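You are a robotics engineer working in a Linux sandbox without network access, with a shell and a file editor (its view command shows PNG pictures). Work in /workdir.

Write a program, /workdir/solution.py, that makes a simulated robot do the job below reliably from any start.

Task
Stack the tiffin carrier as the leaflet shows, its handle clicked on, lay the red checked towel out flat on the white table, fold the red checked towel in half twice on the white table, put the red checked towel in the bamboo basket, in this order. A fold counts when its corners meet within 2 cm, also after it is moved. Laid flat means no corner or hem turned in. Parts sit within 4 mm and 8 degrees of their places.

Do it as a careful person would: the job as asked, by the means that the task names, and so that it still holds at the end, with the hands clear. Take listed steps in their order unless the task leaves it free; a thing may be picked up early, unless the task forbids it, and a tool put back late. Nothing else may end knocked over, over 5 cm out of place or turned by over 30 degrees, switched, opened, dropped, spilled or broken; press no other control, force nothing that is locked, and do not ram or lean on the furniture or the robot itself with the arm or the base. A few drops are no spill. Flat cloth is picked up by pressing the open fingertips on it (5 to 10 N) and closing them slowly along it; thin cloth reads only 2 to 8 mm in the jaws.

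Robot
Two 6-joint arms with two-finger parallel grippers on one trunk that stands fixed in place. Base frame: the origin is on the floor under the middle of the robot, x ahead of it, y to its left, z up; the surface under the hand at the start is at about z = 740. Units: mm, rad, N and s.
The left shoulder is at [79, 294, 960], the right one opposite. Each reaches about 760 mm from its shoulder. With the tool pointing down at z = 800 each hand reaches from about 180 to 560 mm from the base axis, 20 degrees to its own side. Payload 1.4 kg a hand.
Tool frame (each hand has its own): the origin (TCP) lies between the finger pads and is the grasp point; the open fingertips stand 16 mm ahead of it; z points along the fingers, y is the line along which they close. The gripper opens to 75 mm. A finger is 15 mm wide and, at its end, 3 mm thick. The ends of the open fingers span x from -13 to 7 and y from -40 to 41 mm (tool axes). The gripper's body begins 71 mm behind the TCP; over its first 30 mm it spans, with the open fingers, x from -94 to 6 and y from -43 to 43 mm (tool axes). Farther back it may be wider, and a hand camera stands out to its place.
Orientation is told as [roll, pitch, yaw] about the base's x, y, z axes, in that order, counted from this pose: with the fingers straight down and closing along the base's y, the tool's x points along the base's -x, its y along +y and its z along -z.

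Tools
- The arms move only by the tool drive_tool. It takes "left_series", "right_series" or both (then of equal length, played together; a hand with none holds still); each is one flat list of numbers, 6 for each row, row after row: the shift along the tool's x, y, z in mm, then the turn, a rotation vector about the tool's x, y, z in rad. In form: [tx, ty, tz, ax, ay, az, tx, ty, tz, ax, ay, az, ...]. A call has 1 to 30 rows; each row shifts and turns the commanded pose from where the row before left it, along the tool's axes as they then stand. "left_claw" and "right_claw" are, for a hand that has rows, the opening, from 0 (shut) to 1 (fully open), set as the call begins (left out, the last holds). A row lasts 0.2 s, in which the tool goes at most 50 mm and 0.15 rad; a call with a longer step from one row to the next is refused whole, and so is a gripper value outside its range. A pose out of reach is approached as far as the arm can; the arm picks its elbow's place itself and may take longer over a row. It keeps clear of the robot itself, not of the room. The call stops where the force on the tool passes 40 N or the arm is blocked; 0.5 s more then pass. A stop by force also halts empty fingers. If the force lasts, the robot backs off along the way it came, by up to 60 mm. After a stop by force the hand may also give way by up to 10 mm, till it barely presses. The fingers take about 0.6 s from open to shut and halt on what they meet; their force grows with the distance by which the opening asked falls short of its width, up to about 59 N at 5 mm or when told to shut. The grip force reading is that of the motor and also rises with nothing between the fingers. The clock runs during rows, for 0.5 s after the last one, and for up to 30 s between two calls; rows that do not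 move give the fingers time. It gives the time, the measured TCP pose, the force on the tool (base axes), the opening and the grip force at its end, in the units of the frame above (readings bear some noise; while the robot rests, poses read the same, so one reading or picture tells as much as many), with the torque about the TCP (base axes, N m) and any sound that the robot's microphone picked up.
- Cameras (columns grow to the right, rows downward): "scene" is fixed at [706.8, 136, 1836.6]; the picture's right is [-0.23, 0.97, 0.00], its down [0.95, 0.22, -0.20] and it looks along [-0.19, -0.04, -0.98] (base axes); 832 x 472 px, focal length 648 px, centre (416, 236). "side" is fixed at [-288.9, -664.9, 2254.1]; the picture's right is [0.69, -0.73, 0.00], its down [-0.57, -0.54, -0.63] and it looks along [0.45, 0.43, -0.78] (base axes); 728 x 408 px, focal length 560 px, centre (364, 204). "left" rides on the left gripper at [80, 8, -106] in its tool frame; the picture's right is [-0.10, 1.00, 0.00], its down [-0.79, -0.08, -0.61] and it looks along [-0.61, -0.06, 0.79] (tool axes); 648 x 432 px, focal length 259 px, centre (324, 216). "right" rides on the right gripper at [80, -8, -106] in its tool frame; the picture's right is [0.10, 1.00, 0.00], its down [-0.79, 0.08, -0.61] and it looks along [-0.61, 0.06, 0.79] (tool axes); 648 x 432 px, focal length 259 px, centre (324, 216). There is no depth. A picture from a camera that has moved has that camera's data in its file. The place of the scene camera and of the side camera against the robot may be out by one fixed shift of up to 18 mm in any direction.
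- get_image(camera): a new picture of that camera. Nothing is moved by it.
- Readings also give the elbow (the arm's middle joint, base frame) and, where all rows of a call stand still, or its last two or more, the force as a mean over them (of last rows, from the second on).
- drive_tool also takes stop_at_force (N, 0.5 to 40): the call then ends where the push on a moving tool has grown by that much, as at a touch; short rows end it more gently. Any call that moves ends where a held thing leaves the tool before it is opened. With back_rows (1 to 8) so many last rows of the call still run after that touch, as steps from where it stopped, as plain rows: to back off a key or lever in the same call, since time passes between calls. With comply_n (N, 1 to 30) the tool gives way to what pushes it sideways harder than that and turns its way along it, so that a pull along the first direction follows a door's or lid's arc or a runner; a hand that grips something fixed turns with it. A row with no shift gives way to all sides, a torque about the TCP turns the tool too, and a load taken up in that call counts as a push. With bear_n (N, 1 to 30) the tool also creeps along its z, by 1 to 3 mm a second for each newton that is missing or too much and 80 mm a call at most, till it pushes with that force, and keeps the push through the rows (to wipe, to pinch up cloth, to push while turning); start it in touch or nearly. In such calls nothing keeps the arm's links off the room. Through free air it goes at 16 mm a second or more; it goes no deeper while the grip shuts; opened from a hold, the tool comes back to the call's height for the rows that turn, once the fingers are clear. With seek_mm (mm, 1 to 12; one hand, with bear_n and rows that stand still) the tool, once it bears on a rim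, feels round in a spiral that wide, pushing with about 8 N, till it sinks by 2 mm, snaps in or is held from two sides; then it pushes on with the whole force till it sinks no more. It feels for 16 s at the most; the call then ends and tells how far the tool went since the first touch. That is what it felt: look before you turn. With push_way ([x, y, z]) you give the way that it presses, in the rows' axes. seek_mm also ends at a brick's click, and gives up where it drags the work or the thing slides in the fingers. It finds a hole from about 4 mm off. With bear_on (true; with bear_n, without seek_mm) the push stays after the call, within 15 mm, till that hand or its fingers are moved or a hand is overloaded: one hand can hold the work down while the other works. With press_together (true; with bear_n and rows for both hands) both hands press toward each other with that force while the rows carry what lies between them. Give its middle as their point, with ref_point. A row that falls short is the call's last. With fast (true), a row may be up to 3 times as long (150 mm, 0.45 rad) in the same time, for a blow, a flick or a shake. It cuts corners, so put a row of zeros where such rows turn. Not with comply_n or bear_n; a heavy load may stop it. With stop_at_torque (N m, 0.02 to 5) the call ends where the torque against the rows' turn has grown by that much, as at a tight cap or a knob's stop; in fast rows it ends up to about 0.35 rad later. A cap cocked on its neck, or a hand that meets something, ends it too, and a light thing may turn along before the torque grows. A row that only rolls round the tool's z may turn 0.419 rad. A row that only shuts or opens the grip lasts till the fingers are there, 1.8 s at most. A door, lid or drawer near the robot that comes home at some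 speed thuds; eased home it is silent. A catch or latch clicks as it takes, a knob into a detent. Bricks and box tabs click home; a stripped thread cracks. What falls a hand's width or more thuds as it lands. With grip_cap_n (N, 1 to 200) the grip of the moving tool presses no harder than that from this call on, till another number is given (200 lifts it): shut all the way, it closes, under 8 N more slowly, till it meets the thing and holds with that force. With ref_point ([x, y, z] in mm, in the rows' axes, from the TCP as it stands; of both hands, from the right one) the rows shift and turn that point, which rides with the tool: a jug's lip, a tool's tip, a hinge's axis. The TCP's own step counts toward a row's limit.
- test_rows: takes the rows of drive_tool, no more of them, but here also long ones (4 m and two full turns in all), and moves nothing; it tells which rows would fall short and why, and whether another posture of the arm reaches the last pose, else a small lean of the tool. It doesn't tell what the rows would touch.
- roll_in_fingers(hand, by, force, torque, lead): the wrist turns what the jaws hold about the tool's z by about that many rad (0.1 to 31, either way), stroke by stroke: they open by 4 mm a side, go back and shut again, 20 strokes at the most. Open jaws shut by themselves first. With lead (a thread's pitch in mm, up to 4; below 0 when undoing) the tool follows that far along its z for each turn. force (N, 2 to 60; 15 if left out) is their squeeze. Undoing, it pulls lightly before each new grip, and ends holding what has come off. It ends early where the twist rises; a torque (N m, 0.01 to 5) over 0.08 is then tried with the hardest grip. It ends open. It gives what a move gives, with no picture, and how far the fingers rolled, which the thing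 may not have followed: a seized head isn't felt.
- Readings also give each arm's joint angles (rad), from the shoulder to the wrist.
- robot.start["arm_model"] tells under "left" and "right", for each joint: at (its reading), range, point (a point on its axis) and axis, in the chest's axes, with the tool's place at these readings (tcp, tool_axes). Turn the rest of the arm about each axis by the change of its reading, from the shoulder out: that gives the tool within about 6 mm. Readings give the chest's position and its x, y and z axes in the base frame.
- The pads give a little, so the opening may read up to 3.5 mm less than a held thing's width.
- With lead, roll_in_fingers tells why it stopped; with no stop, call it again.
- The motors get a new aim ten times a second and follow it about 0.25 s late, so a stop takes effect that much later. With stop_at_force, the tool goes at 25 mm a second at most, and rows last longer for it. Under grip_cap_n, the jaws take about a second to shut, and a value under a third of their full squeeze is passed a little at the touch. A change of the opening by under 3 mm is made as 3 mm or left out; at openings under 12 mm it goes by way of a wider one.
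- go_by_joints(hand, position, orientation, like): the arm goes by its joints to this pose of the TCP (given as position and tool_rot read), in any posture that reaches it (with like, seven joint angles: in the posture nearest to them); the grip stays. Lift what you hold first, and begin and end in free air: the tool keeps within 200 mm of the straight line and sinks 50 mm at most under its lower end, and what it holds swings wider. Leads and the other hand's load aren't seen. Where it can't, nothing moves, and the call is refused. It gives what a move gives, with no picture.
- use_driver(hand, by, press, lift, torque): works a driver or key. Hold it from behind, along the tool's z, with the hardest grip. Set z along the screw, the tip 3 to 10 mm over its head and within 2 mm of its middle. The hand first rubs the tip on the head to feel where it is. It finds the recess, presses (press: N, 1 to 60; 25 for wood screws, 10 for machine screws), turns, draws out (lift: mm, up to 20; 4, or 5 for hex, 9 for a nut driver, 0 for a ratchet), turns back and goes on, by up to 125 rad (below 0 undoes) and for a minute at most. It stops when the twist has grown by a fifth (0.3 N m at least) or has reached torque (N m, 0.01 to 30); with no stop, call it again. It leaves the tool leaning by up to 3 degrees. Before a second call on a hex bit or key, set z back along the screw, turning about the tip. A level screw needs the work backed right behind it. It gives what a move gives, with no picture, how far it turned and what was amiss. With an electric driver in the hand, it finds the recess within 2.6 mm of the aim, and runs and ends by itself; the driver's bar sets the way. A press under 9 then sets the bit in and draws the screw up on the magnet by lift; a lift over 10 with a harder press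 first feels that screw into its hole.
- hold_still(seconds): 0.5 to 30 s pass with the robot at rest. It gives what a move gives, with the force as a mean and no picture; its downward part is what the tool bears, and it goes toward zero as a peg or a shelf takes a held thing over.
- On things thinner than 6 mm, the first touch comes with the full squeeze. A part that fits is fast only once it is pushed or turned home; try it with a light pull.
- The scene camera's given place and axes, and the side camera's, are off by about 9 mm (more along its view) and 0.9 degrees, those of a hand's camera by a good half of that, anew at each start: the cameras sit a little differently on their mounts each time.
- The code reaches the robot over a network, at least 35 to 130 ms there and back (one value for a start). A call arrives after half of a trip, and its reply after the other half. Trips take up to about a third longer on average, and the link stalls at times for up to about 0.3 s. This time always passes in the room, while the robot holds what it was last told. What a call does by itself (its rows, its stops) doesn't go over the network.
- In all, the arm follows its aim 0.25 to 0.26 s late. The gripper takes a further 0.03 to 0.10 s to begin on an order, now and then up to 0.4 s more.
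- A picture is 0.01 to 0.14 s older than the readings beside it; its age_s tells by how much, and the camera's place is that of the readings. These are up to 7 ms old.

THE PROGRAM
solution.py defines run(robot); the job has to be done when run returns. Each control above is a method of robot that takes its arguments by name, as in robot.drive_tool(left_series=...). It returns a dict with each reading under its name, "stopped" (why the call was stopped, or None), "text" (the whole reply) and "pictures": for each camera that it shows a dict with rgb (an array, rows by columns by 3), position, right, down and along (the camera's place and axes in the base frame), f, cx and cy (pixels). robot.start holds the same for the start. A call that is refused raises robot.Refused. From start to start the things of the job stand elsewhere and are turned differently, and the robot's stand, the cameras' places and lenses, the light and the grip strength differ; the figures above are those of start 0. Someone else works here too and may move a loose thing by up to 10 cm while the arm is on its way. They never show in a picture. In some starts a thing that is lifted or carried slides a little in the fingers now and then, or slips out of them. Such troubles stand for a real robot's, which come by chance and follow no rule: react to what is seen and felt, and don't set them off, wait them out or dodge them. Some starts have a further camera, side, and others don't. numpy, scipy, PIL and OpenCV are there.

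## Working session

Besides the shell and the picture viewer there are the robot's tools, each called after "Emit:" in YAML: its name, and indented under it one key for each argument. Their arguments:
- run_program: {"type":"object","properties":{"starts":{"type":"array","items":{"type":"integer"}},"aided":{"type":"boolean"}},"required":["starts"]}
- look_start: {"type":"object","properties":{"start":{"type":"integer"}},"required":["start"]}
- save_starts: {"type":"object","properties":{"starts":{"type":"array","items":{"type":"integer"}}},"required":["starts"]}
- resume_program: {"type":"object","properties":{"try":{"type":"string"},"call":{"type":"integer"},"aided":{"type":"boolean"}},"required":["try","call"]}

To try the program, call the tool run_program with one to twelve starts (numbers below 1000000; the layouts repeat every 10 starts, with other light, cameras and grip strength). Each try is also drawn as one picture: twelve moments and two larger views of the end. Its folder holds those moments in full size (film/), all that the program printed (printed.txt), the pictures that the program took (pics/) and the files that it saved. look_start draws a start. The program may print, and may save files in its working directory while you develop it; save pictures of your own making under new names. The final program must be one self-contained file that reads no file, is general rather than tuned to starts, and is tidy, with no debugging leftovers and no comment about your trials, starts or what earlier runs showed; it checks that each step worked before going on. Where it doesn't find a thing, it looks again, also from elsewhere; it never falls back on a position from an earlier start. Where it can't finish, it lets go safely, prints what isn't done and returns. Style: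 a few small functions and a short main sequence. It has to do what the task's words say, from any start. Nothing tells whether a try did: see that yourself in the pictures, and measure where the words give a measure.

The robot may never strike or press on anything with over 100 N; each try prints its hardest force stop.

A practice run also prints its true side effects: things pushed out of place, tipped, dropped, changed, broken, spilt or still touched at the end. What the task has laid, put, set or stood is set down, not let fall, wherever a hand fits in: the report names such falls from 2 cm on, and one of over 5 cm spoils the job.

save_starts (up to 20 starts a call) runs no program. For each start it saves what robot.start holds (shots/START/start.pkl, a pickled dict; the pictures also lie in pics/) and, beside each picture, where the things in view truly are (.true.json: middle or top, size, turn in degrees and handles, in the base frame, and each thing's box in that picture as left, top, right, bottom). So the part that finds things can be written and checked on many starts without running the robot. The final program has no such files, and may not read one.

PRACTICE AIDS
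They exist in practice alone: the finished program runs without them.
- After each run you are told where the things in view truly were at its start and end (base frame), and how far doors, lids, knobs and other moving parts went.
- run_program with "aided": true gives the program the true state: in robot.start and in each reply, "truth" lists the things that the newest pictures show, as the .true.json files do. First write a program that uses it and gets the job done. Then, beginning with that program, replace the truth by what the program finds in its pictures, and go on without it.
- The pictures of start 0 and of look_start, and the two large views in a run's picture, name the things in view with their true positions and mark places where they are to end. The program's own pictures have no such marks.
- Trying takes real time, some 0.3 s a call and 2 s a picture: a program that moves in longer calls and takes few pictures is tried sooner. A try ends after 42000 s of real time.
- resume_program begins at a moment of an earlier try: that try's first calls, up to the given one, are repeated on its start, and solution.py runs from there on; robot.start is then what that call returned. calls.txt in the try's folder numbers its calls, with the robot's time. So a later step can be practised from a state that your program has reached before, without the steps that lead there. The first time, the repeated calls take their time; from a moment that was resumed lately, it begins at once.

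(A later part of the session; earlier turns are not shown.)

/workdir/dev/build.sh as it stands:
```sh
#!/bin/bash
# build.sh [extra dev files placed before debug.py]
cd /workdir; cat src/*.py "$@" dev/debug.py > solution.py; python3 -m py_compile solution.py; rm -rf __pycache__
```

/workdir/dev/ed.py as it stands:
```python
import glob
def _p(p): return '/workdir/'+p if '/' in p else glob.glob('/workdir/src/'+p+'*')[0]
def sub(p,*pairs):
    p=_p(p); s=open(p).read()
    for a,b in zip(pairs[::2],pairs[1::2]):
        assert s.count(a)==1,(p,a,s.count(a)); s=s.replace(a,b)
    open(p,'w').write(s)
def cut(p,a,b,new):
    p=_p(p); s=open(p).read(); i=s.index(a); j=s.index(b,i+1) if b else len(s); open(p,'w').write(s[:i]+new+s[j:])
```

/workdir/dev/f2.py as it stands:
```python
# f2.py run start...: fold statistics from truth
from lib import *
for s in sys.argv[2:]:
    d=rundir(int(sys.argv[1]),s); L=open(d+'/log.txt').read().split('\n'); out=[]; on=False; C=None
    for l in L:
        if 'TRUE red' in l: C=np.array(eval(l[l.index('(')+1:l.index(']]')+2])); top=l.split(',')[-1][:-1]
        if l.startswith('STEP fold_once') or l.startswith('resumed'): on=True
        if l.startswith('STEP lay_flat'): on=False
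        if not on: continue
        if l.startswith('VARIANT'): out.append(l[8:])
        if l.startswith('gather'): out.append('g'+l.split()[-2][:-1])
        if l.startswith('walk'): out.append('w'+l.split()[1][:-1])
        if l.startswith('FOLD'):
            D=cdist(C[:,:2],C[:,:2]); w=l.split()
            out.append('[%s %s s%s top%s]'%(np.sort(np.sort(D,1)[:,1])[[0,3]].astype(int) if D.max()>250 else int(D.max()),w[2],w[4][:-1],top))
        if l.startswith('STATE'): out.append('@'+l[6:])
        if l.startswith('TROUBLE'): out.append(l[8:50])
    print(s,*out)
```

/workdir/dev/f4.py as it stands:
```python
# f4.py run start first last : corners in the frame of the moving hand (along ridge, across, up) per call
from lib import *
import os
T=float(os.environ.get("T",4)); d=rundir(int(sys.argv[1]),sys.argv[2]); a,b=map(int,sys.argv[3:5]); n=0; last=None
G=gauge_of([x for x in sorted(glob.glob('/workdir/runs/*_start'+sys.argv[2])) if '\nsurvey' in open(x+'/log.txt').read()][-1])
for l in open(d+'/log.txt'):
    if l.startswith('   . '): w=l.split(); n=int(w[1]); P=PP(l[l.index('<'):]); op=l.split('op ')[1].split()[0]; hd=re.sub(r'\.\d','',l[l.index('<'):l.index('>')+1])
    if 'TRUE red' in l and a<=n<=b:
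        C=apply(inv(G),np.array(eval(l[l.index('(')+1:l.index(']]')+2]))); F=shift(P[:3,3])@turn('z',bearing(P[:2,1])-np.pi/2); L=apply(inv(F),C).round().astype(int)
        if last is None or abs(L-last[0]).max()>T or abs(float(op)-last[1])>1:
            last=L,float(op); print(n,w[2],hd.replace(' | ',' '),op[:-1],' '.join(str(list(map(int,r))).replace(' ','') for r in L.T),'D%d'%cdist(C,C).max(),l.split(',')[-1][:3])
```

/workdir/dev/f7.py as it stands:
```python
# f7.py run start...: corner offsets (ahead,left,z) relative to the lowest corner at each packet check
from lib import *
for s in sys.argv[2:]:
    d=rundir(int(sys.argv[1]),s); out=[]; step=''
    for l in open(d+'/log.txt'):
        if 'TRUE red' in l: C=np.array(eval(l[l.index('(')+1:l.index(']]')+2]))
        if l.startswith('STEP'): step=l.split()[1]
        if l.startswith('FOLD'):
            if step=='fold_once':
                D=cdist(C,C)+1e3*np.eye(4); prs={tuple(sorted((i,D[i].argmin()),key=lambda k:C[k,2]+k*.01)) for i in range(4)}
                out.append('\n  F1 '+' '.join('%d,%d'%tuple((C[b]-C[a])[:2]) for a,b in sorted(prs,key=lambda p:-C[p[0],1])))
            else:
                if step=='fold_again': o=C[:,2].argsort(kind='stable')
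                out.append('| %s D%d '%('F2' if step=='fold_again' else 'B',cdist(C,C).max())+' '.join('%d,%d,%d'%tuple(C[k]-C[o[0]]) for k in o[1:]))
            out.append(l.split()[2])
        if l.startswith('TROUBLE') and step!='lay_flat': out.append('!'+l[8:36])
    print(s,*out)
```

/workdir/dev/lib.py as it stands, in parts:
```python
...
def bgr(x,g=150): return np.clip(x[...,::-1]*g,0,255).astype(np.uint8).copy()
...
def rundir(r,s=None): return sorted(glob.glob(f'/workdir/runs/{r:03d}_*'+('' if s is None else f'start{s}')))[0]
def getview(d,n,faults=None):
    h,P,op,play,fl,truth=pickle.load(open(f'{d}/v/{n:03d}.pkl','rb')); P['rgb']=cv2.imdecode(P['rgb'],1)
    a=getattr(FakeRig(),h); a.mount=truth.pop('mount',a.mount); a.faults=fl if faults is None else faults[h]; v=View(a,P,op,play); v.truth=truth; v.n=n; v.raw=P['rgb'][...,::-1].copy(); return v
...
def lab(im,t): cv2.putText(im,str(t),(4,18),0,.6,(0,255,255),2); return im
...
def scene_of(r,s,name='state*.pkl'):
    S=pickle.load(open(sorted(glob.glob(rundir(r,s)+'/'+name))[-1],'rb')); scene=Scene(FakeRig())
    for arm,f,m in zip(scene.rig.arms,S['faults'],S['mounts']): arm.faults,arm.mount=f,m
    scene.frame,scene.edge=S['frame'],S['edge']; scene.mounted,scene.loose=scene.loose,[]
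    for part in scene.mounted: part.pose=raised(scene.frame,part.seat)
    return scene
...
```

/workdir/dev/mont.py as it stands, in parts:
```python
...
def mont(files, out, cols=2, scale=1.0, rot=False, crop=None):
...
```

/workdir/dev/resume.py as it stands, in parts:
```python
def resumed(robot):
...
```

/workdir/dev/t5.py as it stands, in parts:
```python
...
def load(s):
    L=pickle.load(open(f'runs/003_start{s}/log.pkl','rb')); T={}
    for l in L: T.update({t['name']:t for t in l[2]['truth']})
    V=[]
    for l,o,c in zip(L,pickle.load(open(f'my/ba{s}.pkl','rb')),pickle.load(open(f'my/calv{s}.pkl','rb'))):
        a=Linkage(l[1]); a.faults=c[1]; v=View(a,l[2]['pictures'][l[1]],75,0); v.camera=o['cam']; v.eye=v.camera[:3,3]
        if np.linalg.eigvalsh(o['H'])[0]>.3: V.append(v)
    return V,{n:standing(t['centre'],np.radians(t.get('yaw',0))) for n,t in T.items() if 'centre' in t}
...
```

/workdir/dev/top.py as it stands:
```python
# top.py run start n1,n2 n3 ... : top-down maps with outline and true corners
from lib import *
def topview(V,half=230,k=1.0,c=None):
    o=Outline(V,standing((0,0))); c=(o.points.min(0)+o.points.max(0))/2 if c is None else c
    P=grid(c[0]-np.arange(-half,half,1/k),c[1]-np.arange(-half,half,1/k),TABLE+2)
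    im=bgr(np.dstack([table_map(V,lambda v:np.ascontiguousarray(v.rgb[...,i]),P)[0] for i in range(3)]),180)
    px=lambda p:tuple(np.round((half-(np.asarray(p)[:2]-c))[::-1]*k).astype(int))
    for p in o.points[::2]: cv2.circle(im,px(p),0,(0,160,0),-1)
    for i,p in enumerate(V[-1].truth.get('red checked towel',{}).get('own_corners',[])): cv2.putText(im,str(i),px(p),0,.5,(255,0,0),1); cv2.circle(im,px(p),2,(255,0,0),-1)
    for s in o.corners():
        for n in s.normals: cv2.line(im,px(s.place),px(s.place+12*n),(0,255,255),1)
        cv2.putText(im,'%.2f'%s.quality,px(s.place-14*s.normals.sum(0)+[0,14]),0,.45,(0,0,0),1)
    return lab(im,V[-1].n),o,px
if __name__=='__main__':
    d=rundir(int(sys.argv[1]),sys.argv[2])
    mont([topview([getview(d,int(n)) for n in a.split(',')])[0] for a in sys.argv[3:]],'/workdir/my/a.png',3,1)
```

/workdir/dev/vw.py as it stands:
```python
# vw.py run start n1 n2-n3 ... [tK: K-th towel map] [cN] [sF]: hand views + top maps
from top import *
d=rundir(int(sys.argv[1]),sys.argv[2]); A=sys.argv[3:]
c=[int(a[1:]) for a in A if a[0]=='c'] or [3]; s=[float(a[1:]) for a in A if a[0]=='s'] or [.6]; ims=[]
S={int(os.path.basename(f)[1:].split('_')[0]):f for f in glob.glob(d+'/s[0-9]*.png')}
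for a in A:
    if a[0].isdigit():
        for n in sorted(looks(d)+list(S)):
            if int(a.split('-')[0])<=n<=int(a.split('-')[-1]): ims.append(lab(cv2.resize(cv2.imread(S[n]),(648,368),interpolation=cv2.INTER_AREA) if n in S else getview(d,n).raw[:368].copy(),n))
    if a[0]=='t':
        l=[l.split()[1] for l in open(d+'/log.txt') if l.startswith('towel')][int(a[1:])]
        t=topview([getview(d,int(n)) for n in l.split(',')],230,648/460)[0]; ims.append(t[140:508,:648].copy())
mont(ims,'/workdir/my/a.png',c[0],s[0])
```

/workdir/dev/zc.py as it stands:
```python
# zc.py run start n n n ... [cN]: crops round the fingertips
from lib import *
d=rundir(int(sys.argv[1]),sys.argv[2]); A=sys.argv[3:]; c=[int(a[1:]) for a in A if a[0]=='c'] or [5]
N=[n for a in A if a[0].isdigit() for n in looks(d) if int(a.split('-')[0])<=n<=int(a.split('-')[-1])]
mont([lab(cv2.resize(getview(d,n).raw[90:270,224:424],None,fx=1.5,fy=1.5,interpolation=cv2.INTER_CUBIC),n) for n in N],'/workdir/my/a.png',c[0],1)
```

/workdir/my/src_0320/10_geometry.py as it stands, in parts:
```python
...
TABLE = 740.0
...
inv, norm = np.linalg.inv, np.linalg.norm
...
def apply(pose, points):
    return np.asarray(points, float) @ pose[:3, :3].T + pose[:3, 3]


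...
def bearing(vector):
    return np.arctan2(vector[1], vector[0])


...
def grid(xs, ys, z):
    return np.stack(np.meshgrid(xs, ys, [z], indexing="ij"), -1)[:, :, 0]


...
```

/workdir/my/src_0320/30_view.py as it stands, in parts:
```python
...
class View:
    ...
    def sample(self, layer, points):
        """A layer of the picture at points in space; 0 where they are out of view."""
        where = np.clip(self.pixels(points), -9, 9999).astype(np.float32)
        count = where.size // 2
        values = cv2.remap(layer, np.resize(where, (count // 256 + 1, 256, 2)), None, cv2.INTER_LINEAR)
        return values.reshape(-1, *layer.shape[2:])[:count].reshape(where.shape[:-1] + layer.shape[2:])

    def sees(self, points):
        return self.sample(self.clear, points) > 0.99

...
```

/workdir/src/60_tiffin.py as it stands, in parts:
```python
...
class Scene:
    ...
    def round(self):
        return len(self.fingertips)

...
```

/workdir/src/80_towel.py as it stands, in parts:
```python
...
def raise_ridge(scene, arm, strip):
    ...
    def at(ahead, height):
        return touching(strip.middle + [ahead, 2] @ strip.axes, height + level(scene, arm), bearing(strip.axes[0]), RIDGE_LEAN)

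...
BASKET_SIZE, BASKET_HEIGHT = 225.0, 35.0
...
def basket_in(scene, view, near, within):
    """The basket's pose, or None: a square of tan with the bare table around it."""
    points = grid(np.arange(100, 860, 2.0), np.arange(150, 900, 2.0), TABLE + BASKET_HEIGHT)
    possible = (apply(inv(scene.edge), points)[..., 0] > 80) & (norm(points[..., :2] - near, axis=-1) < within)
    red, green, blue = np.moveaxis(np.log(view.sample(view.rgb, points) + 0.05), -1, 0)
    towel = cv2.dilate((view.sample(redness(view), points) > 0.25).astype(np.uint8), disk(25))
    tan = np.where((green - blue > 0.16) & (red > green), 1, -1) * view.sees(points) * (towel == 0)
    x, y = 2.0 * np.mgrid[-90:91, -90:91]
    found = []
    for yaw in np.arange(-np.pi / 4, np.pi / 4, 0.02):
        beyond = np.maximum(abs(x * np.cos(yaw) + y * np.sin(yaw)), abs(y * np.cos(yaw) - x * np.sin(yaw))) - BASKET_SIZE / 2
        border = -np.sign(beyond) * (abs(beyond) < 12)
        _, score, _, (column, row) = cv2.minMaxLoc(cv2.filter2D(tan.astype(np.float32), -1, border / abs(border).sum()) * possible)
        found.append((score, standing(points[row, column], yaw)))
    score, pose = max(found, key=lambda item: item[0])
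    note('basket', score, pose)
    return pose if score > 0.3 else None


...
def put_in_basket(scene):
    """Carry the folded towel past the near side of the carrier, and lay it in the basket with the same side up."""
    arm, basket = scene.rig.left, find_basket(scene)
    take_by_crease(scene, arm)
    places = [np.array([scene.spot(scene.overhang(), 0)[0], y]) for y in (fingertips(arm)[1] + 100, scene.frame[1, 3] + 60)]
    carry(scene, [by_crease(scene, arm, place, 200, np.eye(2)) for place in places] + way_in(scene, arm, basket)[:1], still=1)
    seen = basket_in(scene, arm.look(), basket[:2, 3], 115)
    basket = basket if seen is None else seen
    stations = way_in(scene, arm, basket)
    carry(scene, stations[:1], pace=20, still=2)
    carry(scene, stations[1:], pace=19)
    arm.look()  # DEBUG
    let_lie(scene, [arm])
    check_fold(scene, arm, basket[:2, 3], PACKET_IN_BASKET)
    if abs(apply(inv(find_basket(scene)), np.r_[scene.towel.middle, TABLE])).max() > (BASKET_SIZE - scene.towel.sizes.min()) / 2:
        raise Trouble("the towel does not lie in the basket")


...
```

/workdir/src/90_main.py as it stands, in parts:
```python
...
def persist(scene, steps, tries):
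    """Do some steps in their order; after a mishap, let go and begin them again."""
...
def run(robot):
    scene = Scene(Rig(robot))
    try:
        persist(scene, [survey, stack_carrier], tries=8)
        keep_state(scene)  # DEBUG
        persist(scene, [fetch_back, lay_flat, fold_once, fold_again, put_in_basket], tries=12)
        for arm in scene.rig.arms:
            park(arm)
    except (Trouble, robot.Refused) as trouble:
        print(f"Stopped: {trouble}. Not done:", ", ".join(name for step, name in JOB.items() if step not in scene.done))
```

```bash
cd /workdir/dev; cat > x25.py <<'E'
def run(robot):
    scene = resumed(robot)
    for a in scene.rig.arms: scene.touches[a] += [0.5] * 3
    for steps in ([fold_again], [put_in_basket], [fetch_back], [find_towel]):
        try: persist(scene, steps, tries=1)
        except Trouble: pass
E
./build.sh dev/resume.py dev/x25.py; cat rr.sh
```

```text
#!/bin/bash
cd /workdir/dev; python3 f2.py $1 $2 | cut -c1-200; python3 zc.py $1 $2 $(./nl.sh $1 $2 ${3:-595} 1922) c5; T=5 python3 f4.py $1 $2 ${4:-583} 1924 | uniq -w3 | cut -c1-200 | tail -${5:-24}
```

Emit:
resume_program:
  try: "042_start65"
  call: 554
  aided: true

```text
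start 65: the program ran to its end; ended at 942 s after 110 calls; force stops 0; side effects: none; picture: runs/065_start65/film.png
truly, at the start (base frame, mm): tiffin frame middle [416.0, 352.0, 831.0], turned -90.0 degrees; rice tier middle [466.0, 29.0, 766.0], turned 1.0 degrees; rendang tier middle [439.0, 195.0, 766.0], turned 175.0 degrees; green bean tier middle [569.0, 353.0, 766.0], turned -97.0 degrees; tiffin lid middle [642.0, 22.0, 753.0], turned 119.0 degrees; tiffin handle middle [580.0, 185.0, 749.0], turned -99.0 degrees; red checked towel middle [466.0, -245.0, 760.0], its own corners [[522.0, -164.0, 751.0], [500.0, -269.0, 741.0], [382.0, -347.0, 741.0], [472.0, -179.0, 741.0]], 20% lying open; white table top [737.0, 340.0, 740.0], turned -90.0 degrees; towel basket top [479.0, 593.0, 744.0], turned -92.0 degrees
truly, at the end (base frame, mm): tiffin frame middle [416.0, 351.0, 831.0], turned -90.0 degrees; rice tier middle [415.0, 350.0, 770.0], turned 90.0 degrees; rendang tier middle [415.0, 350.0, 816.0], turned -89.0 degrees; green bean tier middle [415.0, 350.0, 862.0], turned -89.0 degrees; tiffin lid middle [417.0, 352.0, 895.0], turned 114.0 degrees; tiffin handle middle [416.0, 351.0, 923.0], turned 91.0 degrees; red checked towel middle [488.0, -33.0, 756.0], its own corners [[437.0, -20.0, 741.0], [419.0, -70.0, 743.0], [491.0, -213.0, 744.0], [490.0, -73.0, 741.0]], 28% lying open; white table top [737.0, 340.0, 740.0], turned -90.0 degrees; towel basket top [479.0, 593.0, 744.0], turned -92.0 degrees; bamboo basket middle [479.0, 593.0, 757.0], turned -92.0 degrees
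```

```bash
cd /workdir/dev; python3 f7.py 65 65; grep -E '^(FOLD|TROUBLE|took|walk|gather|basket|STEP|Trace|real|  File)' ../runs/065_start65/log.txt | cut -c1-170; T=5 python3 f4.py 65 65 590 640 | uniq -w3 | cut -c1-200 | tail -20
```

```text
65 | F2 D19 -10,5,1 -17,9,1 -16,7,9 [166.4,164.4] | B D14 -6,3,0 -10,9,4 -8,7,10 [170.1,166.1]
STEP fold_again
gather right <486.1 -40.9 761.7 | y-0.5 p-20.1 r0.0> 62 4.90 563
walk 3.50 569
walk 3.50 574
walk 3.50 580
FOLD [390.9,53.7] [166.4,164.4] 8 18.25 (80.87 [1.0,1.0] 522.92)
STEP put_in_basket
basket 0.78 <466.0 582.0 740.0 | y-2.6 p0.0 r0.0>
took 3.00 611
basket 0.14 <508.0 676.0 740.0 | y-45.0 p0.0 r0.0>
FOLD [463.5,582.1] [170.1,166.1] 12 16.41 (80.10 [0.0,1.0] 473.48)
basket 0.63 <462.0 582.0 740.0 | y-2.6 p0.0 r0.0>
STEP fetch_back
basket 0.62 <464.0 582.0 740.0 | y-2.6 p0.0 r0.0>
gather left <510.0 585.1 767.5 | y90.0 p0.0 r-13.8> 46.00 1.90 652
STEP find_towel
real 387.05
610 l <459 46 750 y82 p0 r-0> 3.0 [-94,-99,-95,-92] [140,125,135,142] [1,-9,-8,-7] D19 766
612 l <368 84 936 y81 p0 r0> 3.0 [-54,-48,-50,-53] [11,-47,-23,2] [-158,-157,-165,-164] D58 945
614 l <251 583 945 y87 p-0 r-0> 3.0 [-54,-58,-53,-53] [18,-29,-11,10] [-160,-161,-167,-166] D47 952
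616 l <250 585 941 y87 p-0 r0> 3.0 [-52,-55,-50,-52] [11,-38,-18,5] [-161,-160,-167,-167] D49 947
617 l <530 575 759 y87 p0 r-16> 3.0 [-77,-84,-81,-76] [155,145,151,156] [-6,-15,-15,-11] D14 773
619 l <531 573 760 y87 p0 r-17> 20.0 [-75,-82,-79,-73] [155,146,152,157] [-5,-15,-15,-11] D15 772
620 l <533 572 858 y87 p-1 r-20> 20.0 [-76,-83,-80,-74] [156,147,153,158] [-103,-113,-113,-109] D14 761
639 l <513 581 756 y90 p-0 r-13> 45.6 [-77,-84,-81,-75] [139,131,137,141] [-2,-12,-12,-8] D14 762
```

```bash
cd /workdir; for d in runs/0{37,39,41,42,64}_start*; do n=$(grep -c 'TRUE bamboo' $d/log.txt); m=$(grep -c 'not where it was' $d/log.txt); [ $n -gt 1 -o $m -gt 0 ] && echo $d $n $(grep -o 'the [a-z ]* is not where it was' $d/log.txt | awk '{print $2}'); done; cd dev; python3 vw.py 65 65 614 616 c2 s0.8
```

```text
runs/037_start30 1 rice
runs/037_start31 1 frame
runs/037_start32 1 frame
runs/037_start34 1 rice handle
runs/037_start37 1 green
runs/039_start48 1 frame
runs/041_start50 1 rice
runs/041_start52 1 basket basket basket
runs/041_start55 1 towel
runs/041_start56 1 basket basket basket
runs/041_start58 1 rice
runs/041_start60 1 basket basket basket
runs/041_start74 1 basket basket basket
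runs/042_start69 1 green
runs/064_start85 1 towelTraceback (most recent call last):
  File "/workdir/dev/vw.py", line 13, in <module>
    mont(ims,'/workdir/my/a.png',c[0],s[0])
    ~~~~^^^^^^^^^^^^^^^^^^^^^^^^^^^^^^^^^^^
  File "/workdir/dev/mont.py", line 11, in mont
    h=max(i.shape[0] for i in ims); w=max(i.shape[1] for i in ims)
ValueError: max() iterable argument is empty
```

View /workdir/my/a.png

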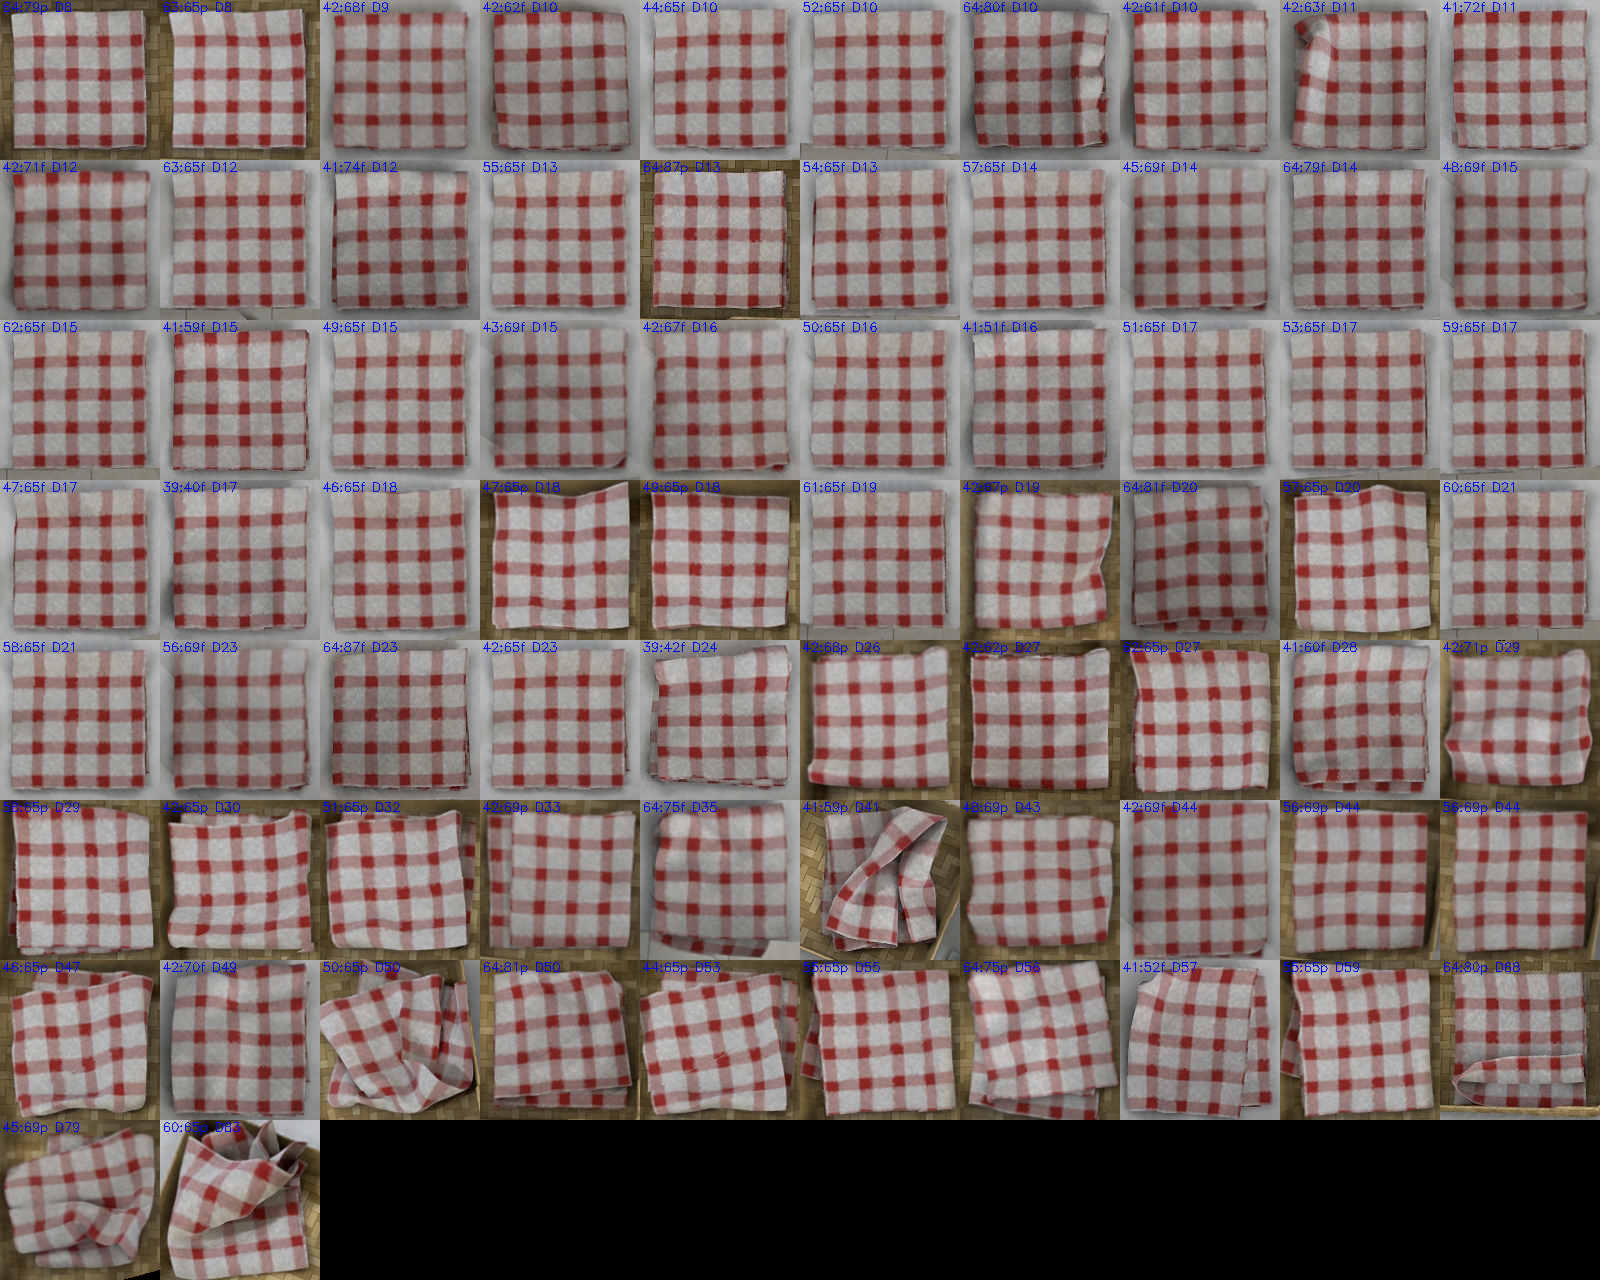

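```bash
cd /workdir/dev; cat vw.py | head -14; n=$(grep -B3 'basket 0.14' ../runs/065_start65/log.txt | grep look | tail -1 | awk '{print $2}'); echo $n; python3 vw.py 65 65 $n c1 s1 && echo ok
```

```text
# vw.py run start n1 n2-n3 ... [tK: K-th towel map] [cN] [sF]: hand views + top maps
from top import *
d=rundir(int(sys.argv[1]),sys.argv[2]); A=sys.argv[3:]
c=[int(a[1:]) for a in A if a[0]=='c'] or [3]; s=[float(a[1:]) for a in A if a[0]=='s'] or [.6]; ims=[]
S={int(os.path.basename(f)[1:].split('_')[0]):f for f in glob.glob(d+'/s[0-9]*.png')}
for a in A:
    if a[0].isdigit():
        for n in sorted(looks(d)+list(S)):
            if int(a.split('-')[0])<=n<=int(a.split('-')[-1]): ims.append(lab(cv2.resize(cv2.imread(S[n]),(648,368),interpolation=cv2.INTER_AREA) if n in S else getview(d,n).raw[:368].copy(),n))
    if a[0]=='t':
        l=[l.split()[1] for l in open(d+'/log.txt') if l.startswith('towel')][int(a[1:])]
        t=topview([getview(d,int(n)) for n in l.split(',')],230,648/460)[0]; ims.append(t[140:508,:648].copy())
mont(ims,'/workdir/my/a.png',c[0],s[0])
615
ok
```

View /workdir/my/a.png

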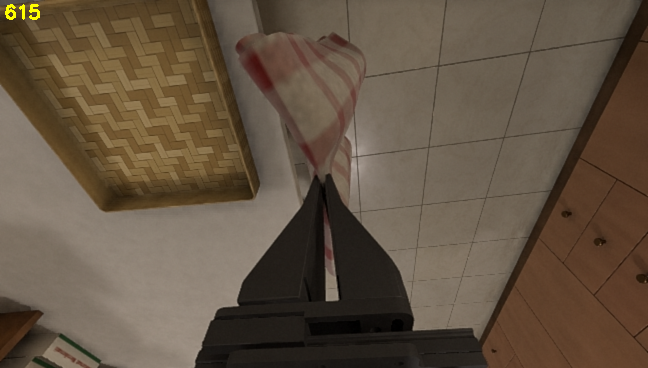

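```bash
cd /workdir/dev; sed -n 1,50p ../src/30_view.py; cat > t68.py <<'E'
from lib import *
ims=[]
for r,s in ((65,65),(64,79),(64,80),(64,81),(64,87),(64,75)):
    d=rundir(r,s); k=0
    for l in open(d+'/log.txt'):
        if l.startswith('   look'): n=int(l.split()[1])
        if l.startswith('basket'):
            k+=1
            if k==2: break
    view=getview(d,n)
    points = grid(np.arange(100, 860, 2.0), np.arange(150, 900, 2.0), TABLE + BASKET_HEIGHT)
    red, green, blue = np.moveaxis(np.log(view.sample(view.rgb, points) + 0.05), -1, 0)
    im=bgr(view.sample(view.rgb,points)*view.sees(points)[...,None]); im[...,0][(green-blue>.16)&(red>green)&view.sees(points)]=255
    ims.append(lab(im[::-1,::-1].copy(),l[7:24]))
mont(ims,'/workdir/my/a.png',3,.8)
E
python3 t68.py
```

```text
# ---------------------------------------------------------------- pictures

class View:
    """A picture from a hand's camera, placed by the arm's present calibration."""

    def __init__(self, arm, picture, opening, play):
        self.arm, self.opening, self.tiers = arm, opening, {}
        self.focal, self.middle = picture["f"], np.array([picture["cx"], picture["cy"]]) - 0.5
        read = shift(picture["position"])
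        read[:3, :3] = np.c_[picture["right"], picture["down"], picture["along"]]
        self.angles = arm.joints(read @ inv(arm.mount)) + play
        self.torques = arm.weight_torques(self.angles + arm.faults[:6])
        self.place(arm.faults)
        self.rgb = np.asarray(picture["rgb"], np.float32)
        self.clear = self.beside_gripper()
        self.rgb = self.rgb / self.table_colour()
        self.shade = np.log(self.rgb[..., :2].mean(2) + 0.06)
        soft = cv2.GaussianBlur(self.shade, (0, 0), 0.7)
        self.slope = np.dstack([cv2.Sobel(soft, -1, 1, 0), cv2.Sobel(soft, -1, 0, 1)]) / 8 * self.clear[..., None]

    def place(self, faults):
        self.tool = self.arm.true_pose(self.angles, self.torques, faults)
        self.camera = self.tool @ self.arm.mount @ step_pose(faults[10:16])
        self.eye = self.camera[:3, 3]

    def bare(self):
        """A light copy, without the picture."""
        view = copy.copy(self)
        view.rgb = view.clear = view.shade = view.slope = None
        return view

    def pixels(self, points):
        local = (points - self.eye) @ self.camera[:3, :3]
        return self.middle + self.focal * local[..., :2] / np.maximum(local[..., 2:], 1.0)

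    def rays(self, pixels):
        slopes = (np.asarray(pixels, float) - self.middle) / self.focal
        return slopes @ self.camera[:3, :2].T + self.camera[:3, 2]

    def on_level(self, pixels, z):
        rays = self.rays(pixels)
        return self.eye + rays * (z - self.eye[2]) / np.minimum(rays[..., 2:], -1e-3)

    def sample(self, layer, points):
        """A layer of the picture at points in space; 0 where they are out of view."""
        where = np.clip(self.pixels(points), -9, 9999).astype(np.float32)
        count = where.size // 2
        values = cv2.remap(layer, np.resize(where, (count // 256 + 1, 256, 2)), None, cv2.INTER_LINEAR)
        return values.reshape(-1, *layer.shape[2:])[:count].reshape(where.shape[:-1] + layer.shape[2:])
```

View /workdir/my/a.png

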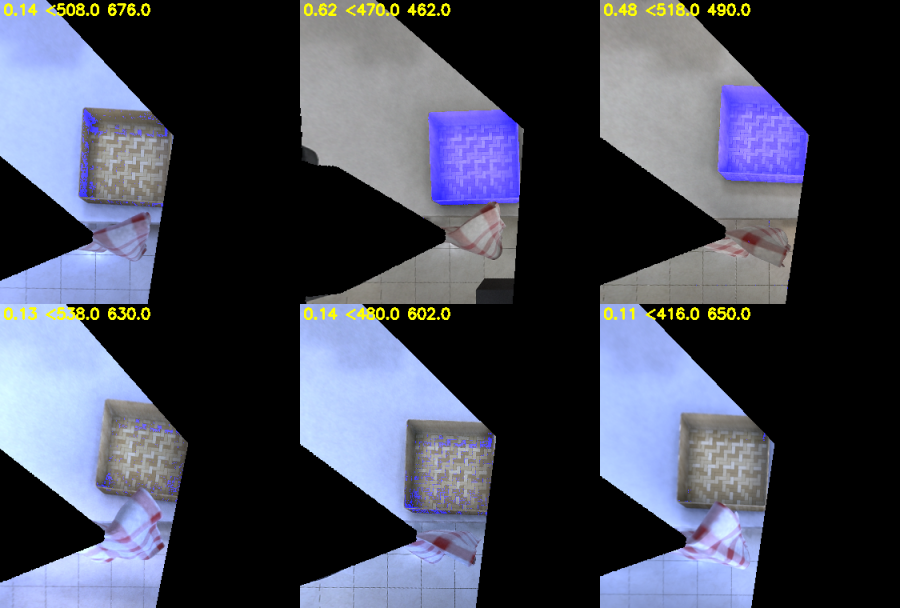

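```bash
cd /workdir/dev; grep -n "def table_colour" -A12 ../src/30_view.py; cat > e.py <<'E'
from ed import *
sub('80_towel','''    possible = (apply(inv(scene.edge), points)[..., 0] > 80) & (norm(points[..., :2] - near, axis=-1) < within)
    red, green, blue = np.moveaxis(np.log(view.sample(view.rgb, points) + 0.05), -1, 0)
''','''    on_table = apply(inv(scene.edge), points)[..., 0] > 80
    possible = on_table & (norm(points[..., :2] - near, axis=-1) < within)
    colours = np.log(view.sample(view.rgb, points) + 0.05)
    seen = colours[on_table & view.sees(points)]
    red, green, blue = np.moveaxis(colours - np.median(seen[seen[:, 2] > np.percentile(seen[:, 2], 60)], 0), -1, 0)
''','[ahead, 2] @','[ahead, 0.5] @')
E
python3 e.py; cat > t68.py <<'E'
from lib import *
import lib
lib.note=lambda *a: print('%.2f'%a[1],a[2][:2,3],round(np.degrees(bearing(a[2][:2,0]))),end=' | ')
for r,s in ((65,65),(64,79),(64,80),(64,81),(64,87),(64,75),(42,62),(42,67),(42,68),(41,56),(41,74),(42,63)):
    d=rundir(r,s); sc=scene_of(r,s)
    for l in open(d+'/log.txt'):
        if l.startswith('   look'): n=int(l.split()[1])
        if l.startswith('basket'): v=getview(d,n); basket_in(sc,v,(450,550),350)
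    T=pickle.load(open(sorted(glob.glob(d+'/state*'))[-1],'rb'))['truth']
    print('true',np.round(sc.frame[:2,3]-T['tiffin frame']['centre'][:2]+T['bamboo basket']['centre'][:2]),T['bamboo basket']['yaw'])
E
python3 t68.py
```

```text
71:    def table_colour(self):
72-        points = grid(np.arange(340, 720, 6), np.arange(-600, 700, 6), TABLE)
73-        colours = self.sample(self.rgb, points)[self.sees(points)]
74-        if len(colours) < 200:
75-            colours = self.rgb[self.clear > 0][::20]
76-        colours = colours[colours.sum(1) >= np.percentile(colours.sum(1), 30)] + 1
77-        tints = np.log(colours[:, [0, 2]] / colours[:, [1]])
78-        tint = np.median(tints, 0)
79-        for width in (0.1, 0.05, 0.03):
80-            weights = np.exp(-((tints - tint) ** 2).sum(1) / (2 * width ** 2)) + 1e-9
81-            tint = weights @ tints / weights.sum()
82-        return (weights @ colours / weights.sum()).astype(np.float32)
83-
0.78 [466. 582.] -3 | 0.51 [472. 586.] -4 | 0.63 [462. 582.] -3 | 0.62 [464. 582.] -3 | true [465. 585.] -92.0
0.74 [468. 460.] 2 | 0.62 [470. 462.] 2 | true [470. 465.] -88.0
0.66 [532. 490.] -3 | 0.49 [518. 490.] -4 | true [537. 495.] -93.0
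0.73 [492. 538.] -6 | 0.43 [494. 540.] -8 | true [498. 541.] -96.0
0.76 [452. 522.] -1 | 0.59 [450. 524.] -3 | true [450. 526.] -92.0
0.78 [464. 588.] -3 | 0.57 [470. 590.] -3 | true [468. 588.] -92.0
0.75 [480. 470.] 9 | 0.48 [478. 470.] 10 | true [482. 472.] -81.0
0.74 [454. 522.] -1 | 0.44 [454. 524.] -3 | true [450. 526.] -92.0
0.78 [466. 596.] 13 | 0.45 [468. 602.] 15 | true [474. 601.] -76.0
0.68 [380. 598.] -19 | 0.26 [382. 602.] -19 | true [380. 600.] -109.0
0.78 [432. 536.] -16 | 0.29 [448. 588.] -16 | true [433. 540.] -107.0
0.77 [486. 540.] 13 | true [494. 545.] -77.0
```

```bash
cd /workdir/dev; cat > e.py <<'E'
from ed import *
sub('80_towel','''    basket = basket if seen is None else seen
''','''    if seen is not None and norm((seen - basket)[:2, 3]) > 25:
        basket = seen
''')
sub('90_main','tries=12','tries=6')
E
python3 e.py; ./build.sh; df -h /workdir | tail -1; du -sh ../runs
```

```text
/dev/vda        252G  8.9G   73G  11% /
7.2G	../runs
```

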